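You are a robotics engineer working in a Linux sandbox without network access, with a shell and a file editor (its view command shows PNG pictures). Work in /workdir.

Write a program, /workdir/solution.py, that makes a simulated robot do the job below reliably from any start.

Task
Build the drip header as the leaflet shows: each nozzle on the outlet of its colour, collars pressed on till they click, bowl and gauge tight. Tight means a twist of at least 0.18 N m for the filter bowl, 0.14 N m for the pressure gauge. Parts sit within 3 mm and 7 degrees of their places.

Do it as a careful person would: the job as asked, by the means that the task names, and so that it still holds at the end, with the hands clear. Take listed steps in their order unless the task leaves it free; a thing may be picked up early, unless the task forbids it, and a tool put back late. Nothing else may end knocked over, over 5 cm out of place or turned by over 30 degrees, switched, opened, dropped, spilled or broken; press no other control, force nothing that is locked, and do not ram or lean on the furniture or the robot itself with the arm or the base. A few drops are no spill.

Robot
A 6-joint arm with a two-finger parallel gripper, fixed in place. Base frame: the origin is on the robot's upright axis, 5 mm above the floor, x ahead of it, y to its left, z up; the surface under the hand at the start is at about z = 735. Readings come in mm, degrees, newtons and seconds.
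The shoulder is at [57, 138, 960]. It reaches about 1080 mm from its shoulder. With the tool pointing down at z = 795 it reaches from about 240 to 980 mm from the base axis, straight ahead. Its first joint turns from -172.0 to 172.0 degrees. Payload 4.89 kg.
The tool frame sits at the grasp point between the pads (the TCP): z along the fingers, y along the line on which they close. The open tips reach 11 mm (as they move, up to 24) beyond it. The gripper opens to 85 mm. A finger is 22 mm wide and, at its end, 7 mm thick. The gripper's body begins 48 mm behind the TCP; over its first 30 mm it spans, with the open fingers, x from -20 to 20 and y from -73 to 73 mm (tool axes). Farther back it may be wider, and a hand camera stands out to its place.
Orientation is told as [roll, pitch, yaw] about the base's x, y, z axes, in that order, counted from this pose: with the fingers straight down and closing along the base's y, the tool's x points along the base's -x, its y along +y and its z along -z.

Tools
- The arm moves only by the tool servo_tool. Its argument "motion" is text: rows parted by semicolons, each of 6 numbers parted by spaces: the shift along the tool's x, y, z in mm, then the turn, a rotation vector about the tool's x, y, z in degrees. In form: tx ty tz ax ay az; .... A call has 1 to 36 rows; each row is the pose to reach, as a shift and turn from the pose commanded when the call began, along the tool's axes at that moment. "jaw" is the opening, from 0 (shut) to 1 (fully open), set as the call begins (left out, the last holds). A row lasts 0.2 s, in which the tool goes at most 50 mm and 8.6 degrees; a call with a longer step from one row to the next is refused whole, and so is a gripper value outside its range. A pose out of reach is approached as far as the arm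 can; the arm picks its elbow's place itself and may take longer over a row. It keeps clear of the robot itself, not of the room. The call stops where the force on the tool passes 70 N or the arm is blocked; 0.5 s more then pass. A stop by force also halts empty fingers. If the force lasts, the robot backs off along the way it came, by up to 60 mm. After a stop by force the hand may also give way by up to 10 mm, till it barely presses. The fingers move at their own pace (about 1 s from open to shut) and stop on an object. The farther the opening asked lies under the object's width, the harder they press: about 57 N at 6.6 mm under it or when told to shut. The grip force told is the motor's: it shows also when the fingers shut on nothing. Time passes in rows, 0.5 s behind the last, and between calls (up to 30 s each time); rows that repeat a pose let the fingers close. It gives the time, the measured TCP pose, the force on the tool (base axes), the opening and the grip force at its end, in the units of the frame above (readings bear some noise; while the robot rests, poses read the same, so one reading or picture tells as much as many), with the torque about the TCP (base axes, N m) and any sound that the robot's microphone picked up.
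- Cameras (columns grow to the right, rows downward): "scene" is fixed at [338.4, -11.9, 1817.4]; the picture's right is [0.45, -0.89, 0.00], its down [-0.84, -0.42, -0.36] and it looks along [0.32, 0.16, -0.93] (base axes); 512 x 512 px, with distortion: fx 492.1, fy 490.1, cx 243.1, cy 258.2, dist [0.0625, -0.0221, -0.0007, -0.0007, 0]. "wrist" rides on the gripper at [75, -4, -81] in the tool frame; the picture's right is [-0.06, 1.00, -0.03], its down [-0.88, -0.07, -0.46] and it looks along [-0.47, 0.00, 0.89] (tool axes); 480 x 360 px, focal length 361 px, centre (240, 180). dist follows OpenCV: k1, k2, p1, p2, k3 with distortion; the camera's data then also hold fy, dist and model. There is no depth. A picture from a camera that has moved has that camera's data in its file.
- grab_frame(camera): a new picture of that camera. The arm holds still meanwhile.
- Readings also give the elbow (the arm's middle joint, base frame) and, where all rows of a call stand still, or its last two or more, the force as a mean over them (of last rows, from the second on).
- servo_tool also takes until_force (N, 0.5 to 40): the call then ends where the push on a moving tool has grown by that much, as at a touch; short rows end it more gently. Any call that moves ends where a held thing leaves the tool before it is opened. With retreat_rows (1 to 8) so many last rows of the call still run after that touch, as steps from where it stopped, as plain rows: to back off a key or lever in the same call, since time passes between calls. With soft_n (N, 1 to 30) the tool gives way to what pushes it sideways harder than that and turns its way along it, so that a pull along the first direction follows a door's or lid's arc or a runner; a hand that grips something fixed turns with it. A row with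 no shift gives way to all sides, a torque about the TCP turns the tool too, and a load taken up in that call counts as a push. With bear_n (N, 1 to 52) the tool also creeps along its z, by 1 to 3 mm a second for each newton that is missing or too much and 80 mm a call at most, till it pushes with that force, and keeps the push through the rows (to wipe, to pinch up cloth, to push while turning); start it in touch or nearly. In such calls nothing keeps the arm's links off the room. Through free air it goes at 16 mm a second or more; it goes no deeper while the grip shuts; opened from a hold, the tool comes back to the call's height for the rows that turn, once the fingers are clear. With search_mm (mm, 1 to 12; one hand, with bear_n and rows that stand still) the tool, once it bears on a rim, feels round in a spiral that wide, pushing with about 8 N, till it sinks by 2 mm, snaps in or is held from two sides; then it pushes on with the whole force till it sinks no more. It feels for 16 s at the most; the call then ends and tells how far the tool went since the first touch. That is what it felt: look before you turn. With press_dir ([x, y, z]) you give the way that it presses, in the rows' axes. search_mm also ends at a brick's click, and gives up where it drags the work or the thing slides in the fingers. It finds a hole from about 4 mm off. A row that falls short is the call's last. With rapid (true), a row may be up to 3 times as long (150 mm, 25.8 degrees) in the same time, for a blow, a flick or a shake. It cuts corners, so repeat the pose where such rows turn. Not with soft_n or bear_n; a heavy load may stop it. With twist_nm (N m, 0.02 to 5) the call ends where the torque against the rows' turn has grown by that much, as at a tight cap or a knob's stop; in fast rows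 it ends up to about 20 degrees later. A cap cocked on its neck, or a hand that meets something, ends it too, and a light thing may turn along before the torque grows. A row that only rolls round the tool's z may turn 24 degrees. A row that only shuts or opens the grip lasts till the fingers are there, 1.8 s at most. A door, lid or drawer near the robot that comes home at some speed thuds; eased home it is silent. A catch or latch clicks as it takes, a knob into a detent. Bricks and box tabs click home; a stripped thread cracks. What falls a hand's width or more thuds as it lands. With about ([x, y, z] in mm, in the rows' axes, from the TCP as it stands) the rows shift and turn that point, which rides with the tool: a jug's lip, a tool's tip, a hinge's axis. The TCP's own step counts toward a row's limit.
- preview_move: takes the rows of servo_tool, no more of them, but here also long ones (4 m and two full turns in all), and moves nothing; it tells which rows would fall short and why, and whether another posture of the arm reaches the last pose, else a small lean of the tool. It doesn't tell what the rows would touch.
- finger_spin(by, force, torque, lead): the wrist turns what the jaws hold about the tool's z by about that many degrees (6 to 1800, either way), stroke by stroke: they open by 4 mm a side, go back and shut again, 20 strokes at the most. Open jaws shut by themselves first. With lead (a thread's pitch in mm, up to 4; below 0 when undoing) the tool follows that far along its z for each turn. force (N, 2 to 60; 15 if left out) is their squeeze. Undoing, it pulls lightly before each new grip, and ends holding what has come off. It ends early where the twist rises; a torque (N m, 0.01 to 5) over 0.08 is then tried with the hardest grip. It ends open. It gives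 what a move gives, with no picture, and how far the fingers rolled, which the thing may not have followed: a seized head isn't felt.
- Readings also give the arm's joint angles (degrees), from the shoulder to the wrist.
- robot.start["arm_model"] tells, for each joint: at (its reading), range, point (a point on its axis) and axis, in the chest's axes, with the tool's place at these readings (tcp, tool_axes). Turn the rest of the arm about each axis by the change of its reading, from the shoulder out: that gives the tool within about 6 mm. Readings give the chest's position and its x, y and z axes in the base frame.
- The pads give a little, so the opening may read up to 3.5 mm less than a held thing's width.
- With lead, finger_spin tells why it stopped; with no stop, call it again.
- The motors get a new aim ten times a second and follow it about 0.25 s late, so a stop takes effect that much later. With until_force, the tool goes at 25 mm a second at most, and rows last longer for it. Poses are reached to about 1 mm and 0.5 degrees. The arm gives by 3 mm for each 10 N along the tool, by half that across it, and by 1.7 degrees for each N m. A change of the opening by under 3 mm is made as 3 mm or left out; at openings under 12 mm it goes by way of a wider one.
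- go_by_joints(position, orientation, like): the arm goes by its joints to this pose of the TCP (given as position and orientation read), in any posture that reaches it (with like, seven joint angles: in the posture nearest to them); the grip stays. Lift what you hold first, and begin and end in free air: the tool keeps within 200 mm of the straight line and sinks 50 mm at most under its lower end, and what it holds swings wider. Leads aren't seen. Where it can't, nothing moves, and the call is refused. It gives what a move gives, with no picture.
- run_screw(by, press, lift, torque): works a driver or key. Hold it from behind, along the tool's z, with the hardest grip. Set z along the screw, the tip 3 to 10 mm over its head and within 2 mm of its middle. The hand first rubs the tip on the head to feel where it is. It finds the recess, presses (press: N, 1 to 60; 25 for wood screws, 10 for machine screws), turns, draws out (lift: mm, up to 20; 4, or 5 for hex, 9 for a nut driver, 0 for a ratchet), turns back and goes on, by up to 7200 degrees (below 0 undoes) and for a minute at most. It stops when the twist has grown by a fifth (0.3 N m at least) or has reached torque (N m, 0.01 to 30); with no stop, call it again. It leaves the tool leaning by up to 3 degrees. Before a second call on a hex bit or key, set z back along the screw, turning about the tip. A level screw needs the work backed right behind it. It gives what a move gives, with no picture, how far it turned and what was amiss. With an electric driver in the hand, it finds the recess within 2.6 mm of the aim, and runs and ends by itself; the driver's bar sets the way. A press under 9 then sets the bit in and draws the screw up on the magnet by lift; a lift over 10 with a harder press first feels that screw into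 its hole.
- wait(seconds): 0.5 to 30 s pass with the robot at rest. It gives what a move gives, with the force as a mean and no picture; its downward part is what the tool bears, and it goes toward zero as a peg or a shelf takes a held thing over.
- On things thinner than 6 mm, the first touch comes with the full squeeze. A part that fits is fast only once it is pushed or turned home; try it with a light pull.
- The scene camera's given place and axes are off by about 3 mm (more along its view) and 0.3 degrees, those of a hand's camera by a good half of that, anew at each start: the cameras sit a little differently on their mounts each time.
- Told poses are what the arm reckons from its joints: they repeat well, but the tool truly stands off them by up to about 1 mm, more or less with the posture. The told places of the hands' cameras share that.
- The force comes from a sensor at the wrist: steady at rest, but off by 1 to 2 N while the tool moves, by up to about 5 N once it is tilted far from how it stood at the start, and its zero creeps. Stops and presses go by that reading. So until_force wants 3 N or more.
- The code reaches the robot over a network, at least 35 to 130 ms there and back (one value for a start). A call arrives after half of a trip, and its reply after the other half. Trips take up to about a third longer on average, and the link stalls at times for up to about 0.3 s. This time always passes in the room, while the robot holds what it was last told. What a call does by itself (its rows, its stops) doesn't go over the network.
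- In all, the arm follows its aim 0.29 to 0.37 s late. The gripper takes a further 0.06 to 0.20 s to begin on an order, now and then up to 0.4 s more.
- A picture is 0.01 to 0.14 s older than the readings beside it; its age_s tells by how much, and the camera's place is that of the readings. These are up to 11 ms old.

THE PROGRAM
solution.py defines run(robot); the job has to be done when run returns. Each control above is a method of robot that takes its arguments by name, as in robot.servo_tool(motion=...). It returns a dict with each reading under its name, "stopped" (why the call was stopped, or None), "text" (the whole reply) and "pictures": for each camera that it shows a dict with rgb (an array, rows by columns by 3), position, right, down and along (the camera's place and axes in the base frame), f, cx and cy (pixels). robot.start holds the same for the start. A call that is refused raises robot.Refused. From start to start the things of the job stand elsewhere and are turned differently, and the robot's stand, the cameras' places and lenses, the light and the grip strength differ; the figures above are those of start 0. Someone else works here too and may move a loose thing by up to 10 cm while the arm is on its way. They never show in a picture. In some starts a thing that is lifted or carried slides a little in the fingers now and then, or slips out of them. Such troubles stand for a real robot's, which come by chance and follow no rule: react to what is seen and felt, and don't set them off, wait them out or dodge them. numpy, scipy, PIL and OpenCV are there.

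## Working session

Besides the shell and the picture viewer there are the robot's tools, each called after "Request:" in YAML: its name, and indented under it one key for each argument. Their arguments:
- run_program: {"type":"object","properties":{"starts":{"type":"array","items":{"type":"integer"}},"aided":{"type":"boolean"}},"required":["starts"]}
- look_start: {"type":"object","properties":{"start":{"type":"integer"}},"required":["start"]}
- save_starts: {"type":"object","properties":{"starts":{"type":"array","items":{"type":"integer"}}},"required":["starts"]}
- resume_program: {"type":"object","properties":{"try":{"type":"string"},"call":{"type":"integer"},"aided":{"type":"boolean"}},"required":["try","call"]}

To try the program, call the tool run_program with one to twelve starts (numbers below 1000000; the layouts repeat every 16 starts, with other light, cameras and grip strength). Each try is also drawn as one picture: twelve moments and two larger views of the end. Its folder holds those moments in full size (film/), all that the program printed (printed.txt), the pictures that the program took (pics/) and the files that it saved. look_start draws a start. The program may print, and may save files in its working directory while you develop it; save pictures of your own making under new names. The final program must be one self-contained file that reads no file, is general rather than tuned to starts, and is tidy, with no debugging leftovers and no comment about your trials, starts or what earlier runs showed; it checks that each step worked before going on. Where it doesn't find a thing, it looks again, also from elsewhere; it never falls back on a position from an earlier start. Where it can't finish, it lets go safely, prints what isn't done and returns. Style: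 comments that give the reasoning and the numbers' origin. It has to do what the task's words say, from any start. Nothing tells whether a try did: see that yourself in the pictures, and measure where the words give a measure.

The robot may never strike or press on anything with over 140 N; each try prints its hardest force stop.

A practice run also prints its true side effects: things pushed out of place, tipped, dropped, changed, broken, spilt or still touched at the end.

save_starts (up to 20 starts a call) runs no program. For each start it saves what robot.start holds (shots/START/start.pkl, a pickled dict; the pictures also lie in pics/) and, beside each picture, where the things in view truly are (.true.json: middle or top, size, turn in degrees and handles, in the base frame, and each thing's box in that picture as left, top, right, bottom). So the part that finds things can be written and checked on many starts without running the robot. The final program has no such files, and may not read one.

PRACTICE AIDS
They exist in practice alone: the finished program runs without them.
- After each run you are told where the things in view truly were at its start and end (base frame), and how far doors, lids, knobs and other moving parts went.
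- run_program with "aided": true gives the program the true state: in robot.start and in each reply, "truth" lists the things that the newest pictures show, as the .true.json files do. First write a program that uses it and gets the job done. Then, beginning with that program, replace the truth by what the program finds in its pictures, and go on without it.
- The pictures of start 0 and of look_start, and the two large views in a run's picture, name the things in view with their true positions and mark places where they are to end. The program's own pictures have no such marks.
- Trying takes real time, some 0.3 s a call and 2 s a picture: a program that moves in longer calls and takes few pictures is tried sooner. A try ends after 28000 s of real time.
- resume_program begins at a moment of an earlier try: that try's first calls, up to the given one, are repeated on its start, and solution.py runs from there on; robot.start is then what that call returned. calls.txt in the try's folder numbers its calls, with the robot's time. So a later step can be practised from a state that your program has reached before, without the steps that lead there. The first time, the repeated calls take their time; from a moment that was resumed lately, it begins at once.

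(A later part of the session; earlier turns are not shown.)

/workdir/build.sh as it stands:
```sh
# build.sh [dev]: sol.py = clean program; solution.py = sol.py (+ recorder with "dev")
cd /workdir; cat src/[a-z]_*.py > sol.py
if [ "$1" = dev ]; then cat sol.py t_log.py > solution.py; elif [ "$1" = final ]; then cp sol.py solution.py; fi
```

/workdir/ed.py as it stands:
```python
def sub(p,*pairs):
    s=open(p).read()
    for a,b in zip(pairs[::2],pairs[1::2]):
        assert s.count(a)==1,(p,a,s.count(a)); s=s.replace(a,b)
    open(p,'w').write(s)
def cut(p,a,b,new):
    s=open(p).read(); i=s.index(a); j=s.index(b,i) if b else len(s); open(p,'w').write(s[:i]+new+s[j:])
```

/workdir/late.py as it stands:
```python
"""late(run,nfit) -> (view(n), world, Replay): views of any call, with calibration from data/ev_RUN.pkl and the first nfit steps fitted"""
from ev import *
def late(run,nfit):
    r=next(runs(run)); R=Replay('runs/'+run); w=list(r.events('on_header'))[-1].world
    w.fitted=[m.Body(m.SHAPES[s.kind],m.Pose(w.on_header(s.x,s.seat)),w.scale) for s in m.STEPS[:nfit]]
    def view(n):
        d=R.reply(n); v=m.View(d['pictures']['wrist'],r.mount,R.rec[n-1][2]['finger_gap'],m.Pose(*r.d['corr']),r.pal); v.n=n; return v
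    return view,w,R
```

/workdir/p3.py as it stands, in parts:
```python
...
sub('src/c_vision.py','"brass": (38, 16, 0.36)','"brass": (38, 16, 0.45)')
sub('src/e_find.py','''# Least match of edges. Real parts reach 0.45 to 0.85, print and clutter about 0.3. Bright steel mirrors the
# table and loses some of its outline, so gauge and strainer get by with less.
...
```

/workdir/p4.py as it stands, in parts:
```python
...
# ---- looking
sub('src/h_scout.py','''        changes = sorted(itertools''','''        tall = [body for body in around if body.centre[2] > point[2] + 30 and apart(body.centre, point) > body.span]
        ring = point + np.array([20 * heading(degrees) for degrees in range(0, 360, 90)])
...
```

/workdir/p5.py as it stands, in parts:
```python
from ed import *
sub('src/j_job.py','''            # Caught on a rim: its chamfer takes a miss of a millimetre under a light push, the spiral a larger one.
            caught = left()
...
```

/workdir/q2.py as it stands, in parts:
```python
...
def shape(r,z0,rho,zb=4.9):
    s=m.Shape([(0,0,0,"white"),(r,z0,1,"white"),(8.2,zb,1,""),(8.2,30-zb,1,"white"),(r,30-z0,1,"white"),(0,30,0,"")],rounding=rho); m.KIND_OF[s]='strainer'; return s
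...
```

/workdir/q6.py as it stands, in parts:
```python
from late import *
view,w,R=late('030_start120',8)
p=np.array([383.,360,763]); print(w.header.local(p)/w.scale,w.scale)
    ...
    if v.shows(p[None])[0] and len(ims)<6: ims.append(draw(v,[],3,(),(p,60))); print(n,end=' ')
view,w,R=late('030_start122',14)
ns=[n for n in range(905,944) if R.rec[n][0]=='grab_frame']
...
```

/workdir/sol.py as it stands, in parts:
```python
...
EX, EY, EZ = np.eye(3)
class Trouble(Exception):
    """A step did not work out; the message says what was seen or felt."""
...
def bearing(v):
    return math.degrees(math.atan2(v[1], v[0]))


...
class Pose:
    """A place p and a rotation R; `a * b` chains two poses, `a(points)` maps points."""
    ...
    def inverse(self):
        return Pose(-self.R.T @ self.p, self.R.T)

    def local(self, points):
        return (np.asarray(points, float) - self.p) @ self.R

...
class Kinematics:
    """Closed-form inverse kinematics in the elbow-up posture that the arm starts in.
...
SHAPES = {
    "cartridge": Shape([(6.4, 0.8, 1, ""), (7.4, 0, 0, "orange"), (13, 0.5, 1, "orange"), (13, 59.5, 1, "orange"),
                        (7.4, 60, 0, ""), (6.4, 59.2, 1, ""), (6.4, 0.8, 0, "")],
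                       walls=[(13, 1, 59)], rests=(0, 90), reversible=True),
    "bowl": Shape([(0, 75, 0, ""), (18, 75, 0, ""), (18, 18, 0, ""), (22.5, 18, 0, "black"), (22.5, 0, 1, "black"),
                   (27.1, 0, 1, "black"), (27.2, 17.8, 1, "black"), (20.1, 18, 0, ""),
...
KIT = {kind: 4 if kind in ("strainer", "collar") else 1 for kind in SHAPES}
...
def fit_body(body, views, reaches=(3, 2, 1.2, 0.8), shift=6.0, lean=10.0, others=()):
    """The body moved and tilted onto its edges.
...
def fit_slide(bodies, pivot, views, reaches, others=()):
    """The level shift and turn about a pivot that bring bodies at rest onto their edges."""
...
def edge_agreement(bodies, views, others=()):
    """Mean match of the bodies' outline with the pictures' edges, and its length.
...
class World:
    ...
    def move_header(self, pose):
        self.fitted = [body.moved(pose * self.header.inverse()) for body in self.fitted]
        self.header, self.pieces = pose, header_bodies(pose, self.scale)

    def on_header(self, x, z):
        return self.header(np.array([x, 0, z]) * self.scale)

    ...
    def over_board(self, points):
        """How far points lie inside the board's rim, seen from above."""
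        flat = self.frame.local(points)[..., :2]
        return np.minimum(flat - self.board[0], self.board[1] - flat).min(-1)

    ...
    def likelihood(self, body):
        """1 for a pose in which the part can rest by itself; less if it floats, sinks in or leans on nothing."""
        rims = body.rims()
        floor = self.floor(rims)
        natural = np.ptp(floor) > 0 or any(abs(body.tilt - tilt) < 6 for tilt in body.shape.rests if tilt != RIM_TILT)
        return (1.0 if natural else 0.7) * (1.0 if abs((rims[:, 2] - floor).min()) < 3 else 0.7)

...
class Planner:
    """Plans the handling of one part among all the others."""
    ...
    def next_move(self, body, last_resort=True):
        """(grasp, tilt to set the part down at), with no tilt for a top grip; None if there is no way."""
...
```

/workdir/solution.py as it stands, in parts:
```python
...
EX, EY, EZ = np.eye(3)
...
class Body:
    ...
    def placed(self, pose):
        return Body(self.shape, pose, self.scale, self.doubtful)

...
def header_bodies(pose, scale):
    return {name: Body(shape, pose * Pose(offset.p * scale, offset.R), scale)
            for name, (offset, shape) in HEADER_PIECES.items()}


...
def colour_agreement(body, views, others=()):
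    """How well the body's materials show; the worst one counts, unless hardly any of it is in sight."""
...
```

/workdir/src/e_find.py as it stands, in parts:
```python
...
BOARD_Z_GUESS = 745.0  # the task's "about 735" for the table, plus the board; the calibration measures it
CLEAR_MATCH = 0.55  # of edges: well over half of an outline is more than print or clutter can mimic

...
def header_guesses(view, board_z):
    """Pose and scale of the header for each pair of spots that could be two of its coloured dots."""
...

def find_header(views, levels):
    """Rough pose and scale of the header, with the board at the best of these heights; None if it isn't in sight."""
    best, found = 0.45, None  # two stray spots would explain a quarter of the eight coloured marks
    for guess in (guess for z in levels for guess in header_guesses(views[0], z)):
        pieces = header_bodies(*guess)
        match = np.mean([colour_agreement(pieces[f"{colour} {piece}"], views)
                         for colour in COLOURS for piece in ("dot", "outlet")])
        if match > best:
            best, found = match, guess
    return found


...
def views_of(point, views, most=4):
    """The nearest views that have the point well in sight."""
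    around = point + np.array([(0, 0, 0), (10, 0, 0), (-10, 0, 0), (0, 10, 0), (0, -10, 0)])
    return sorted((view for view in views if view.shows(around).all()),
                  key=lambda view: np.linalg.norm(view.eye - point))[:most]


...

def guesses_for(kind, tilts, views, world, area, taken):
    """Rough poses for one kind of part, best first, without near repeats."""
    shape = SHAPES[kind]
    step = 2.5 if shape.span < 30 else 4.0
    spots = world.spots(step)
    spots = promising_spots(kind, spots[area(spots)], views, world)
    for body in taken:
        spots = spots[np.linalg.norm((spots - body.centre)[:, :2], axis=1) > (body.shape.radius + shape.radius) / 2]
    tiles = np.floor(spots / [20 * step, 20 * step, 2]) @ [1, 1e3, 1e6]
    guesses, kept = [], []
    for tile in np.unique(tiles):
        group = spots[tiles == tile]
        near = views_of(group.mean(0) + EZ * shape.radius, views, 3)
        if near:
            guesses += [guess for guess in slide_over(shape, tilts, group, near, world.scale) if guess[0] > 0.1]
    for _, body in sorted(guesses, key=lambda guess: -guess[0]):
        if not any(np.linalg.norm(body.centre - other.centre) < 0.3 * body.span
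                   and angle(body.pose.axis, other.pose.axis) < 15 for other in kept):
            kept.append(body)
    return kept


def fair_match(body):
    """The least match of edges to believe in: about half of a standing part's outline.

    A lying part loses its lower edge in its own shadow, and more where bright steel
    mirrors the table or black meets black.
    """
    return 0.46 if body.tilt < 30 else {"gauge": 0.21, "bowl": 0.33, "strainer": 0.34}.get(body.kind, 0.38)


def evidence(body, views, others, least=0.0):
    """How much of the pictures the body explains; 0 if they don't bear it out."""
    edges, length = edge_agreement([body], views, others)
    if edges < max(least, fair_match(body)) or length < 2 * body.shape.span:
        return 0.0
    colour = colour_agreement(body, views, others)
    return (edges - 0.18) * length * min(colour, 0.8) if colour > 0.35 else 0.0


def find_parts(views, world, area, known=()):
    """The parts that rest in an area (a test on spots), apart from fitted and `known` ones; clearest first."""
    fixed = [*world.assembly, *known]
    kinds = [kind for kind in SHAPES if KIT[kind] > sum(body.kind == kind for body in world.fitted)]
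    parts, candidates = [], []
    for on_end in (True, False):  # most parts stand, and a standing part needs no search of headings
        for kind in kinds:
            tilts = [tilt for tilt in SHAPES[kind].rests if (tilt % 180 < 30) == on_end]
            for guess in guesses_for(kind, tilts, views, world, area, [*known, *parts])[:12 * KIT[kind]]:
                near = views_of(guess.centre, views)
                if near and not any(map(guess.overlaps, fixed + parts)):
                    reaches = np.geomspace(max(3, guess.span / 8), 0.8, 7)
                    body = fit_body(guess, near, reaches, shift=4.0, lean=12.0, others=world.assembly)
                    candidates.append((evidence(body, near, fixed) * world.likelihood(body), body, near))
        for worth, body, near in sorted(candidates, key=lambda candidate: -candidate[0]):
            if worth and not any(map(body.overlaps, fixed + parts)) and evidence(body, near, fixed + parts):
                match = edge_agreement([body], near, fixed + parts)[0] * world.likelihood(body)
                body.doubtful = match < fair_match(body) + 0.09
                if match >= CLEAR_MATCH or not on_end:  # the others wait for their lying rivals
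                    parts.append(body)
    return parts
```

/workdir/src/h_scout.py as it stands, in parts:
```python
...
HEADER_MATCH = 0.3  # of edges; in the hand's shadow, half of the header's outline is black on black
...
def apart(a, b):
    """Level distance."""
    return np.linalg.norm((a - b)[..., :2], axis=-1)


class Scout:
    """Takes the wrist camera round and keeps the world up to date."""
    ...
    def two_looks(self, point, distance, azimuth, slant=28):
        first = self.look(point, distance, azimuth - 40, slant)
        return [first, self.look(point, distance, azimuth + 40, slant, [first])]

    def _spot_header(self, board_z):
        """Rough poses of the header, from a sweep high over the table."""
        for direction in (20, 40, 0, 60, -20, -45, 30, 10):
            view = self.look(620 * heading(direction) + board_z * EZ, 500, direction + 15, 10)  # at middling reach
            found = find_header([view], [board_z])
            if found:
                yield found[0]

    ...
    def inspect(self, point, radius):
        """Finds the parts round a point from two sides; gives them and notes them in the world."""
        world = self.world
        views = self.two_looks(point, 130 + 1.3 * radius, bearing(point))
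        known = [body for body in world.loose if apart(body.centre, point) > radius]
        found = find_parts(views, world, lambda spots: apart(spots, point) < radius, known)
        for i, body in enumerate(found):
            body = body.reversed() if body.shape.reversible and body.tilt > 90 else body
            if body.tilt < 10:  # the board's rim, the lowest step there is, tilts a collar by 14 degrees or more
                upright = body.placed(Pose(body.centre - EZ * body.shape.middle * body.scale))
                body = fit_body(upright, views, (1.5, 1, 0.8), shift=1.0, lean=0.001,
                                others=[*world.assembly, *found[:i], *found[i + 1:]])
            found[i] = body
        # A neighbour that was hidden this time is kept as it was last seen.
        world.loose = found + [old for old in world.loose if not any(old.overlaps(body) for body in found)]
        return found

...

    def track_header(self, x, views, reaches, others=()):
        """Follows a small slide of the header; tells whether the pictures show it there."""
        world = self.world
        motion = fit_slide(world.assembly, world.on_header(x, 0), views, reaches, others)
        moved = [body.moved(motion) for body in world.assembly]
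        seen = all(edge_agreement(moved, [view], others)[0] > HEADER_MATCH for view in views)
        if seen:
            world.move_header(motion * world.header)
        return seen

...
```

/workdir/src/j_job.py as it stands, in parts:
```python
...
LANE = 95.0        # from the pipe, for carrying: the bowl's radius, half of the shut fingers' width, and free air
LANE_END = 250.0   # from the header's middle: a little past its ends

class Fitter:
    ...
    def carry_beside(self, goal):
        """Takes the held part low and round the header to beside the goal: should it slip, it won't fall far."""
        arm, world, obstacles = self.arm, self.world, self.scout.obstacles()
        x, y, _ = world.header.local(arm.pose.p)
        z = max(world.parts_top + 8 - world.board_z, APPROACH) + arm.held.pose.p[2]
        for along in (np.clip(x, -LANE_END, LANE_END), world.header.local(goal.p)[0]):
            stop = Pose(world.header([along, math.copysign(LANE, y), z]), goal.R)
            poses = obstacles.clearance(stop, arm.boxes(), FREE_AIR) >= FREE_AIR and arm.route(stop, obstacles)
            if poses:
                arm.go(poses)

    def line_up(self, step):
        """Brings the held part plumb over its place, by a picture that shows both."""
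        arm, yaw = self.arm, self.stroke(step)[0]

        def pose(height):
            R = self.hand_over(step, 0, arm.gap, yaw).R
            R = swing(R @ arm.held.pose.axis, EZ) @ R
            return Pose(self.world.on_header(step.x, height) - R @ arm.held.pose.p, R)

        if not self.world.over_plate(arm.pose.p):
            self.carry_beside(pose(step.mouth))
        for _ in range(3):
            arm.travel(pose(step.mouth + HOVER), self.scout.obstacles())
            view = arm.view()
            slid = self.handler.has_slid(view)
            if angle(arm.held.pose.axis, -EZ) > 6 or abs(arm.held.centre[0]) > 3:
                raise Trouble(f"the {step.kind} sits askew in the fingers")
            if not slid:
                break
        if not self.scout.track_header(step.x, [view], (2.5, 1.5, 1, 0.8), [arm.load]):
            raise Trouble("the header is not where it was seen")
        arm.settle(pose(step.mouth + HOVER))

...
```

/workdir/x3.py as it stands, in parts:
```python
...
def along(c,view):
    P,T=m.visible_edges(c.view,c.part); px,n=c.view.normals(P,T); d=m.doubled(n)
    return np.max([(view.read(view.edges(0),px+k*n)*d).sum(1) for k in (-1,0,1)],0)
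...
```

View /workdir/v/a.png

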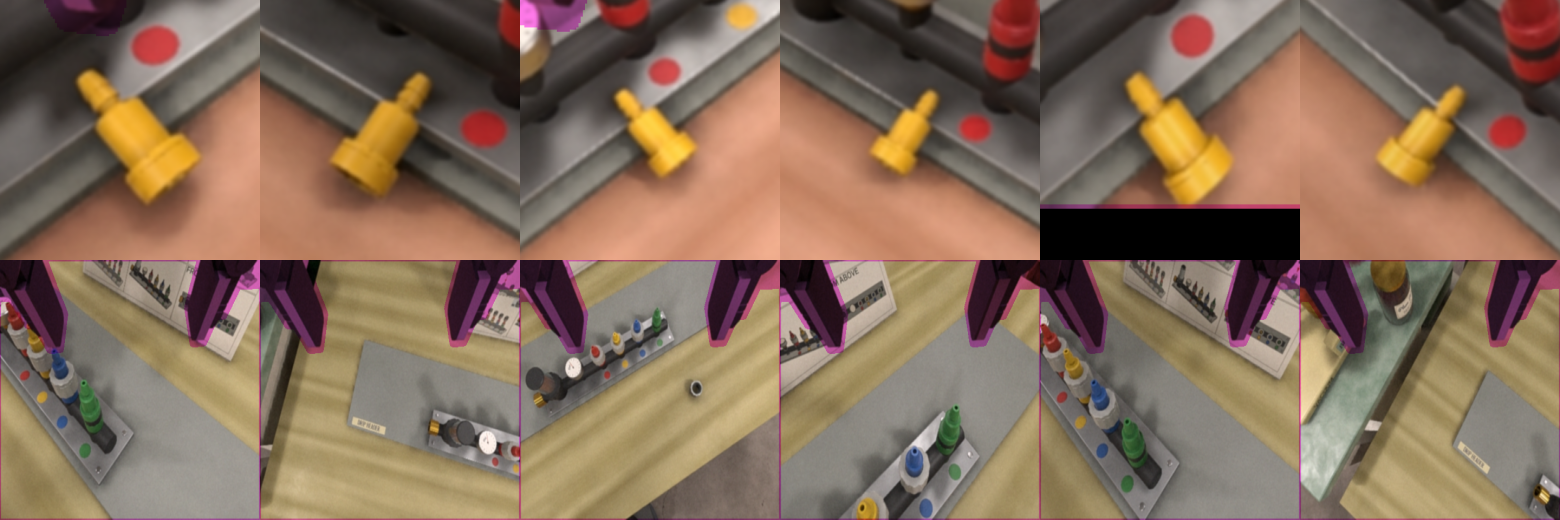

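```bash
cd /workdir && python - <<'E'
from ed import *
cut('src/e_find.py','def find_parts(',None,'''def find_parts(views, world, area, known=()):
    """The parts that rest in an area (a test on spots), apart from fitted and `known` ones; clearest first.

    Standing parts are looked for first, as they need no search of headings. Only a part that
    is still missing at the end is looked for leaning on something.
    """
    fixed, parts, candidates = [*world.assembly, *known], [], []
    for posture in ("standing", "lying", "leaning"):
        counted = [*world.fitted, *known, *(body for body in parts if not body.doubtful)]
        counts = Counter(body.kind for body in (counted if posture == "leaning" else world.fitted))
        for kind in Counter(KIT) - counts:
            tilts = LEANING_TILTS if posture == "leaning" else [
                tilt for tilt in SHAPES[kind].rests if (tilt % 180 < 30) == (posture == "standing")]
            for guess in guesses_for(kind, tilts, views, world, area, [*known, *parts])[:12 * KIT[kind]]:
                near = views_of(guess.centre, views)
                if near and not any(map(guess.overlaps, fixed + parts)):
                    reaches = np.geomspace(max(3, guess.span / 8), 0.8, 7)
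                    body = fit_body(guess, near, reaches, shift=4.0, lean=12.0, others=world.assembly)
                    candidates.append((evidence(body, near, fixed) * world.likelihood(body), body, near))
        for worth, body, near in sorted(candidates, key=lambda candidate: -candidate[0]):
            if worth and not any(map(body.overlaps, fixed + parts)) and evidence(body, near, fixed + parts):
                match = edge_agreement([body], near, fixed + parts)[0] * world.likelihood(body)
                body.doubtful = match < fair_match(body) + 0.09
                if match >= CLEAR_MATCH or posture != "standing":  # the others wait for their lying rivals
                    parts.append(body)
    return parts
''')
sub('src/e_find.py','''CLEAR_MATCH =''','''LEANING_TILTS = (25, 48, 70, 125, 150)  # between standing and lying; a fit makes up for some 12 degrees
CLEAR_MATCH =''')
cut('src/h_scout.py','    def track_header(',None,'''    def track_header(self, guess, x, views, reaches, others=()):
        """Fits the header to pictures of its place x, from a rough pose; tells whether they show it there."""
        world = self.world
        bodies = [body.moved(guess * world.header.inverse()) for body in world.assembly]
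        motion = fit_slide(bodies, guess(x * world.scale * EX), views, reaches, others)
        moved = [body.moved(motion) for body in bodies]
        seen = all(edge_agreement(moved, [view], others)[0] > HEADER_MATCH for view in views)
        if seen:
            world.move_header(motion * guess)
        return seen

    def view_header(self, x, z):
        """Two pictures of a place on the header. If it has been moved, it is found anew by its coloured dots."""
        world = self.world

        def on_board(pose):
            return Pose([*pose.p[:2], world.board_z], pose.R)

        for rough in itertools.chain([world.header], self._spot_header(world.board_z)):
            world.move_header(on_board(rough))
            views = self.two_looks(world.on_header(x, z), 240, bearing(rough.R[:, 1]), 35)
            by_dots = (on_board(pose) for view in views for pose, scale in header_guesses(view, world.board_z)
                       if abs(scale - world.scale) < 0.04)  # nozzles stand higher, so they seem farther apart
            if any(self.track_header(guess, x, views, (7, 5, 3, 2, 1.2, 0.8))
                   for guess in itertools.chain([world.header], by_dots)):
                return views
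        raise Trouble("the header was not found again")
''')
sub('src/j_job.py','self.scout.track_header(step.x,','self.scout.track_header(self.world.header, step.x,',
'''        x, y, _ = world.header.local(arm.pose.p)
''','''        x, y, _ = world.header.local(arm.pose.p)
        lane = -LANE if y < 0 and abs(x) < LANE_END else LANE  # rather behind it, away from the table's edge
''','math.copysign(LANE, y)','lane','LANE_END = 250.0','LANE_END = 240.0')
E
sh build.sh final; cat > q7.py <<'E'
from late import *
import time
view,w,R=late('030_start120',8)
c=np.array([376,299,755.])
for ns,rad in (((779,781),70),((783,785),160)):
    t=time.time(); F=m.find_parts([view(n) for n in ns],w,lambda s:m.apart(s,c)<rad); print([(b.kind,b.centre,round(b.tilt),b.doubtful) for b in F],time.time()-t)
b=[b for b in F if 'yellow' in b.kind][0]; w.loose=[b]
mv=m.Planner(w,m.Kinematics(R.start),[b]).next_move(b); print(mv and (mv[0].grip.slant,mv[0].tool.axis,mv[1]))
view,w,R=late('030_start122',14); h0=w.header
class A: pass
S=m.Scout(A()); S.world=w
for n in (917,925,939):
    f=m.find_header([view(n)],[w.board_z]); print(n,f and (h0.local(f[0].p),f[1],w.scale))
S._spot_header=lambda z:[]
for ns in ((913,915),(919,921),(927,929),(941,943)):
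  for off in ((40,-15,0),(57,0,0),(-20,60,0)):
    w.move_header(m.Pose(h0(np.array(off)*w.scale),h0.R)); vs=[view(n) for n in ns]; S.two_looks=lambda *a:vs
    try: S.view_header(160,70); print(ns,h0.local(w.header.p),[round(m.edge_agreement(w.assembly,[v])[0],2) for v in vs])
    except m.Trouble: print(ns,'no')
E
python q7.py
```

```text
[('yellow nozzle', array([381.87, 359.5 , 767.63]), 64, False)] 3.7273406982421875
[('yellow nozzle', array([383.72, 360.09, 763.75]), 66, True)] 10.504015684127808
(np.float64(105.0), array([ 0.46,  0.42, -0.78]), 100.0)
917 (array([21.01, 47.73, -1.46]), np.float64(1.1427841787397628), np.float64(0.9574154544571962))
925 (array([-8.38, 67.06, -1.43]), np.float64(1.139864791219241), np.float64(0.9574154544571962))
939 (array([ 5.6 , 55.86, -1.42]), np.float64(1.1388805417912131), np.float64(0.9574154544571962))
(913, 915) [-0.27 -0.21  0.  ] [0.66, 0.63]
(913, 915) [54.66 -0.33  0.  ] [0.42, 0.34]
(913, 915) [-0.27 -0.21  0.  ] [0.66, 0.63]
(919, 921) [-0.04 -0.3   0.  ] [0.64, 0.67]
(919, 921) [54.9  -0.31  0.  ] [0.4, 0.38]
(919, 921) [-0.04 -0.3   0.  ] [0.64, 0.67]
(927, 929) [-0.02 -0.08  0.  ] [0.67, 0.63]
(927, 929) [54.9  -0.12  0.  ] [0.43, 0.37]
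(927, 929) [-0.02 -0.08  0.  ] [0.67, 0.63]
(941, 943) [-0.01  0.03  0.  ] [0.62, 0.65]
(941, 943) [54.95 -0.04  0.  ] [0.4, 0.37]
(941, 943) [-0.01  0.03  0.  ] [0.62, 0.65]
```

```bash
cd /workdir && cat > q8.py <<'E'
from late import *
view,w,R=late('030_start120',8)
c=np.array([376,299,755.]); ims=[]
print(w.board, w.over_board(np.array([383.,360,763])), w.board_z)
for ns,rad in (((779,781),70),((783,785),160)):
    vs=[view(n) for n in ns]
    G=m.guesses_for('yellow nozzle',m.LEANING_TILTS,vs,w,lambda s:m.apart(s,c)<rad,[])
    for g in G[:3]:
        b=m.fit_body(g,vs,np.geomspace(3.3,.8,7),4.,12.,w.assembly); b2=m.fit_body(b,vs,np.geomspace(3.3,.8,7),4.,12.,w.assembly)
        print(g.centre,round(g.tilt),b.centre,round(b.tilt),'%.2f'%m.edge_agreement([b],vs,w.assembly)[0],b2.centre,round(b2.tilt),'%.2f'%m.edge_agreement([b2],vs,w.assembly)[0],w.likelihood(b2))
E
python q8.py
```

```text
[[-443.  -49.]
 [ 451.  146.]] 2.2719083382345033 752.422834021961
[385.06 360.28 763.16] 70 [383.71 360.37 763.77] 65 0.61 [383.7  360.36 763.79] 65 0.61 0.7
[379.67 358.82 771.66] 70 [381.88 359.51 767.61] 64 0.50 [383.67 360.34 763.86] 65 0.61 0.7
[373.25 339.72 770.19] 25 [372.3  338.39 769.92] 31 0.24 [372.19 337.12 771.62] 32 0.24 0.7
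[385.06 360.28 763.16] 70 [383.76 360.14 763.6 ] 66 0.60 [383.76 360.14 763.6 ] 66 0.59 0.7
[381.33 356.96 771.66] 70 [383.7  360.09 763.76] 66 0.60 [383.75 360.13 763.61] 66 0.59 0.7
[371.58 341.58 770.19] 25 [371.37 339.07 772.25] 23 0.26 [371.91 338.64 772.13] 26 0.29 0.7
```

```bash
cd /workdir && python - <<'E'
from ed import *
sub('src/h_scout.py','''            if body.tilt < 10:  # the board's rim, the lowest step there is, tilts a collar by 14 degrees or more
                upright = body.placed(Pose(body.centre - EZ * body.shape.middle * body.scale))
                body = fit_body(upright, views, (1.5, 1, 0.8), shift=1.0, lean=0.001,
                                others=[*world.assembly, *found[:i], *found[i + 1:]])
            found[i] = body
''','''            others = [*world.assembly, *found[:i], *found[i + 1:]]
            if body.tilt < 10:  # the board's rim, the lowest step there is, tilts a collar by 14 degrees or more
                upright = body.placed(Pose(body.centre - EZ * body.shape.middle * body.scale))
                found[i] = fit_body(upright, views, (1.5, 1, 0.8), shift=1.0, lean=0.001, others=others)
            else:  # the fit from a coarse guess may not have got all the way
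                found[i] = max(body, fit_body(body, views, np.geomspace(3, 0.8, 7), others=others),
                               key=lambda fit: edge_agreement([fit], views, others)[0])
''')
cut('src/h_scout.py','            by_dots = (',None,'''            guesses = [world.header] + [  # the nozzles could pass for dots, but seem too far apart
                on_board(pose) for view in views for pose, scale in header_guesses(view, world.board_z)
                if abs(scale - world.scale) < 0.04]
            # By its edges alone, the header would also fit one outlet farther along.
            guesses.sort(key=lambda pose: marks_agreement(pose, world.scale, views, ["dot"]) < 0.3)
            if any(self.track_header(guess, x, views, (7, 5, 3, 2, 1.2, 0.8)) for guess in guesses):
                return views
        raise Trouble("the header was not found again")
''')
sub('src/e_find.py','''def find_header(views, levels):''','''def marks_agreement(pose, scale, views, marks=("dot", "outlet")):
    """How well the header's coloured marks show where this pose would have them."""
    pieces = header_bodies(pose, scale)
    return np.mean([colour_agreement(pieces[f"{colour} {mark}"], views) for colour in COLOURS for mark in marks])


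def find_header(views, levels):''','''        pieces = header_bodies(*guess)
        match = np.mean([colour_agreement(pieces[f"{colour} {piece}"], views)
                         for colour in COLOURS for piece in ("dot", "outlet")])
''','''        match = marks_agreement(*guess, views)
''')
E
sh build.sh final; python q7.py | grep -v float64 | cut -c1-110; timeout 500 python rc.py inspect 018_start2 2>&1 | cut -c1-400
```

```text
[('yellow nozzle', array([381.87, 359.5 , 767.63]), 64, False)] 3.7901899814605713
[('yellow nozzle', array([383.72, 360.09, 763.75]), 66, True)] 10.488190650939941
(913, 915) [-0.27 -0.21  0.  ] [0.66, 0.63]
(913, 915) [-0.27 -0.21  0.  ] [0.66, 0.63]
(913, 915) [-0.27 -0.21  0.  ] [0.66, 0.63]
(919, 921) [-0.04 -0.3   0.  ] [0.64, 0.67]
(919, 921) [-0.04 -0.3   0.  ] [0.64, 0.67]
(919, 921) [-0.04 -0.3   0.  ] [0.64, 0.67]
(927, 929) [-0.02 -0.08  0.  ] [0.67, 0.63]
(927, 929) [-0.02 -0.08  0.  ] [0.67, 0.63]
(927, 929) [-0.02 -0.08  0.  ] [0.67, 0.63]
(941, 943) [-0.01  0.03  0.  ] [0.62, 0.65]
(941, 943) [-0.01  0.03  0.  ] [0.62, 0.65]
(941, 943) [-0.01  0.03  0.  ] [0.62, 0.65]
018_20 n31 2.0s 131 PHAN strainer t157 e0.52 
018_21 n9 3.3s 
018_23 n27 2.2s 118 PHAN strainer t89 e0.40  | 426 PHAN collar t91 e0.40  | 505 PHAN strainer t143 e0.39  | 505 PHAN strainer t133 e0.35  | 505 PHAN strainer t151 e0.35  | 509 PHAN strainer t141 e0.45  | 509 PHAN strainer t152 e0.36  | 607 PHAN collar t91 e0.44  | 607 PHAN strainer t6 e0.48  | 607 PHAN strainer t148 e0.50  | 671 PHAN strainer t151 e0.34  | 671 PHAN strainer t152 e0.37  | 675 PHAN 
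018_24 n15 1.9s 411 PHAN strainer t23 e0.47  | 411 PHAN strainer t129 e0.35  | 411 PHAN strainer t143 e0.37  | 415 PHAN strainer t10 e0.48  | 423 PHAN strainer t151 e0.36  | 427 PHAN strainer t31 e0.35  | 427 PHAN strainer t147 e0.36  | 454 PHAN strainer t2 e0.69 
018_26 n22 1.5s 78 MISS strainer t0 d52 v2 | 357 PHAN strainer t9 e0.45  | 357 PHAN strainer t10 e0.48  | 420 PHAN strainer t148 e0.42  | 420 PHAN strainer t153 e0.40  | 420 PHAN strainer t152 e0.35  | 424 PHAN strainer t153 e0.44  | 424 PHAN strainer t43 e0.39  | 424 PHAN strainer t152 e0.35  | 448 PHAN strainer t5 e0.47 
018_29 n5 2.4s 
```

```bash
cd /workdir && python - <<'E'
from ed import *
sub('src/e_find.py','def evidence(body, views, others, least=0.0):','def evidence(body, views, others, margin=0.0):',
'edges < max(least, fair_match(body))','edges < fair_match(body) + margin',
'''            tilts = LEANING_TILTS if posture == "leaning" else [
                tilt for tilt in SHAPES[kind].rests if (tilt % 180 < 30) == (posture == "standing")]
''','''            tilts = tilts_of(SHAPES[kind], posture)
''','''    for posture in ("standing", "lying", "leaning"):
''','''    for posture, margin in (("standing", 0), ("lying", 0), ("leaning", 0.1)):  # the rarer, the clearer it must be
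''','''evidence(body, near, fixed) * world''','''evidence(body, near, fixed, margin) * world''',
'''LEANING_TILTS = (25, 48, 70, 125, 150)  # between standing and lying; a fit makes up for some 12 degrees
''','','''def guesses_for(''','''def tilts_of(shape, posture):
    """The tilts to try for a posture; a fit makes up for some 12 degrees between them."""
    if posture == "leaning":
        return (25, 48, 70) if shape.reversible else (25, 48, 70, 125, 150)
    return [tilt for tilt in shape.rests if (tilt % 180 < 30) == (posture == "standing")]


def guesses_for(''',''', "strainer": 0.34}''','}')
E
sh build.sh final; python q7.py | head -2 | cut -c1-110; timeout 280 python rc.py inspect 018_start2 2>&1 | cut -c1-400;  timeout 250 python rc.py inspect,search_table 024_start20 hard 2>&1 | cut -c1-400
```

```text
[('yellow nozzle', array([381.87, 359.5 , 767.63]), 64, False)] 3.7516591548919678
[('yellow nozzle', array([383.72, 360.09, 763.75]), 66, True)] 10.478527069091797
018_20 n31 2.0s 
018_21 n9 3.4s 
018_23 n27 2.1s 118 PHAN strainer t89 e0.40  | 426 PHAN collar t91 e0.40  | 607 PHAN collar t91 e0.44  | 607 PHAN strainer t6 e0.48  | 751 MISS strainer t90 d59 v2
018_24 n15 1.7s 415 PHAN strainer t10 e0.48  | 454 PHAN strainer t2 e0.69 
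018_26 n22 1.4s 78 MISS strainer t0 d52 v2 | 357 PHAN strainer t9 e0.45  | 357 PHAN strainer t10 e0.48  | 448 PHAN strainer t5 e0.47 
018_29 n5 2.4s 
024_20 n48 3.9s 
```

```bash
cd /workdir && ls && ls src && wc -l src/*.py && grep -n "fair_match" src/*.py
```

```text
an.py
build.sh
c1.py
c2.py
c3.py
c4.py
c5.py
c6.py
c7.py
c8.py
data
dev.py
ds.py
dv.py
e1.py
e10.py
e11.py
e12.py
e2.py
e3.py
e4.py
e5.py
e6.py
e7.py
e8.py
e9.py
ed.py
ev.py
hs.py
hv.py
late.py
lib0.py
lw.py
mg.py
mont.py
ng.py
p1.py
p2.py
p3.py
p4.py
p5.py
pics
pl.py
q1.py
q2.py
q3.py
q4.py
q5.py
q6.py
q7.py
q8.py
rc.py
ringfit.py
rp.py
runs
sh.py
shots
show_truth.py
showrec.py
sol.py
solution.py
src
start0
t_collect.py
t_drop.py
t_log.py
t_mech.py
t_pos.py
tab.py
tq.py
tr.py
v
x1.py
x10.py
x2.py
x3.py
x4.py
x5.py
x6.py
x7.py
x8.py
x9.py
a_head.py
b_shapes.py
c_vision.py
d_world.py
e_find.py
f_arm.py
g_plan.py
h_scout.py
i_handle.py
j_job.py
   175 src/a_head.py
   284 src/b_shapes.py
   271 src/c_vision.py
   147 src/d_world.py
   251 src/e_find.py
   197 src/f_arm.py
   205 src/g_plan.py
   175 src/h_scout.py
   179 src/i_handle.py
   320 src/j_job.py
  2204 total
src/e_find.py:209:def fair_match(body):
src/e_find.py:221:    if edges < fair_match(body) + margin or length < 2 * body.shape.span:
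src/e_find.py:248:                body.doubtful = match < fair_match(body) + 0.09
```

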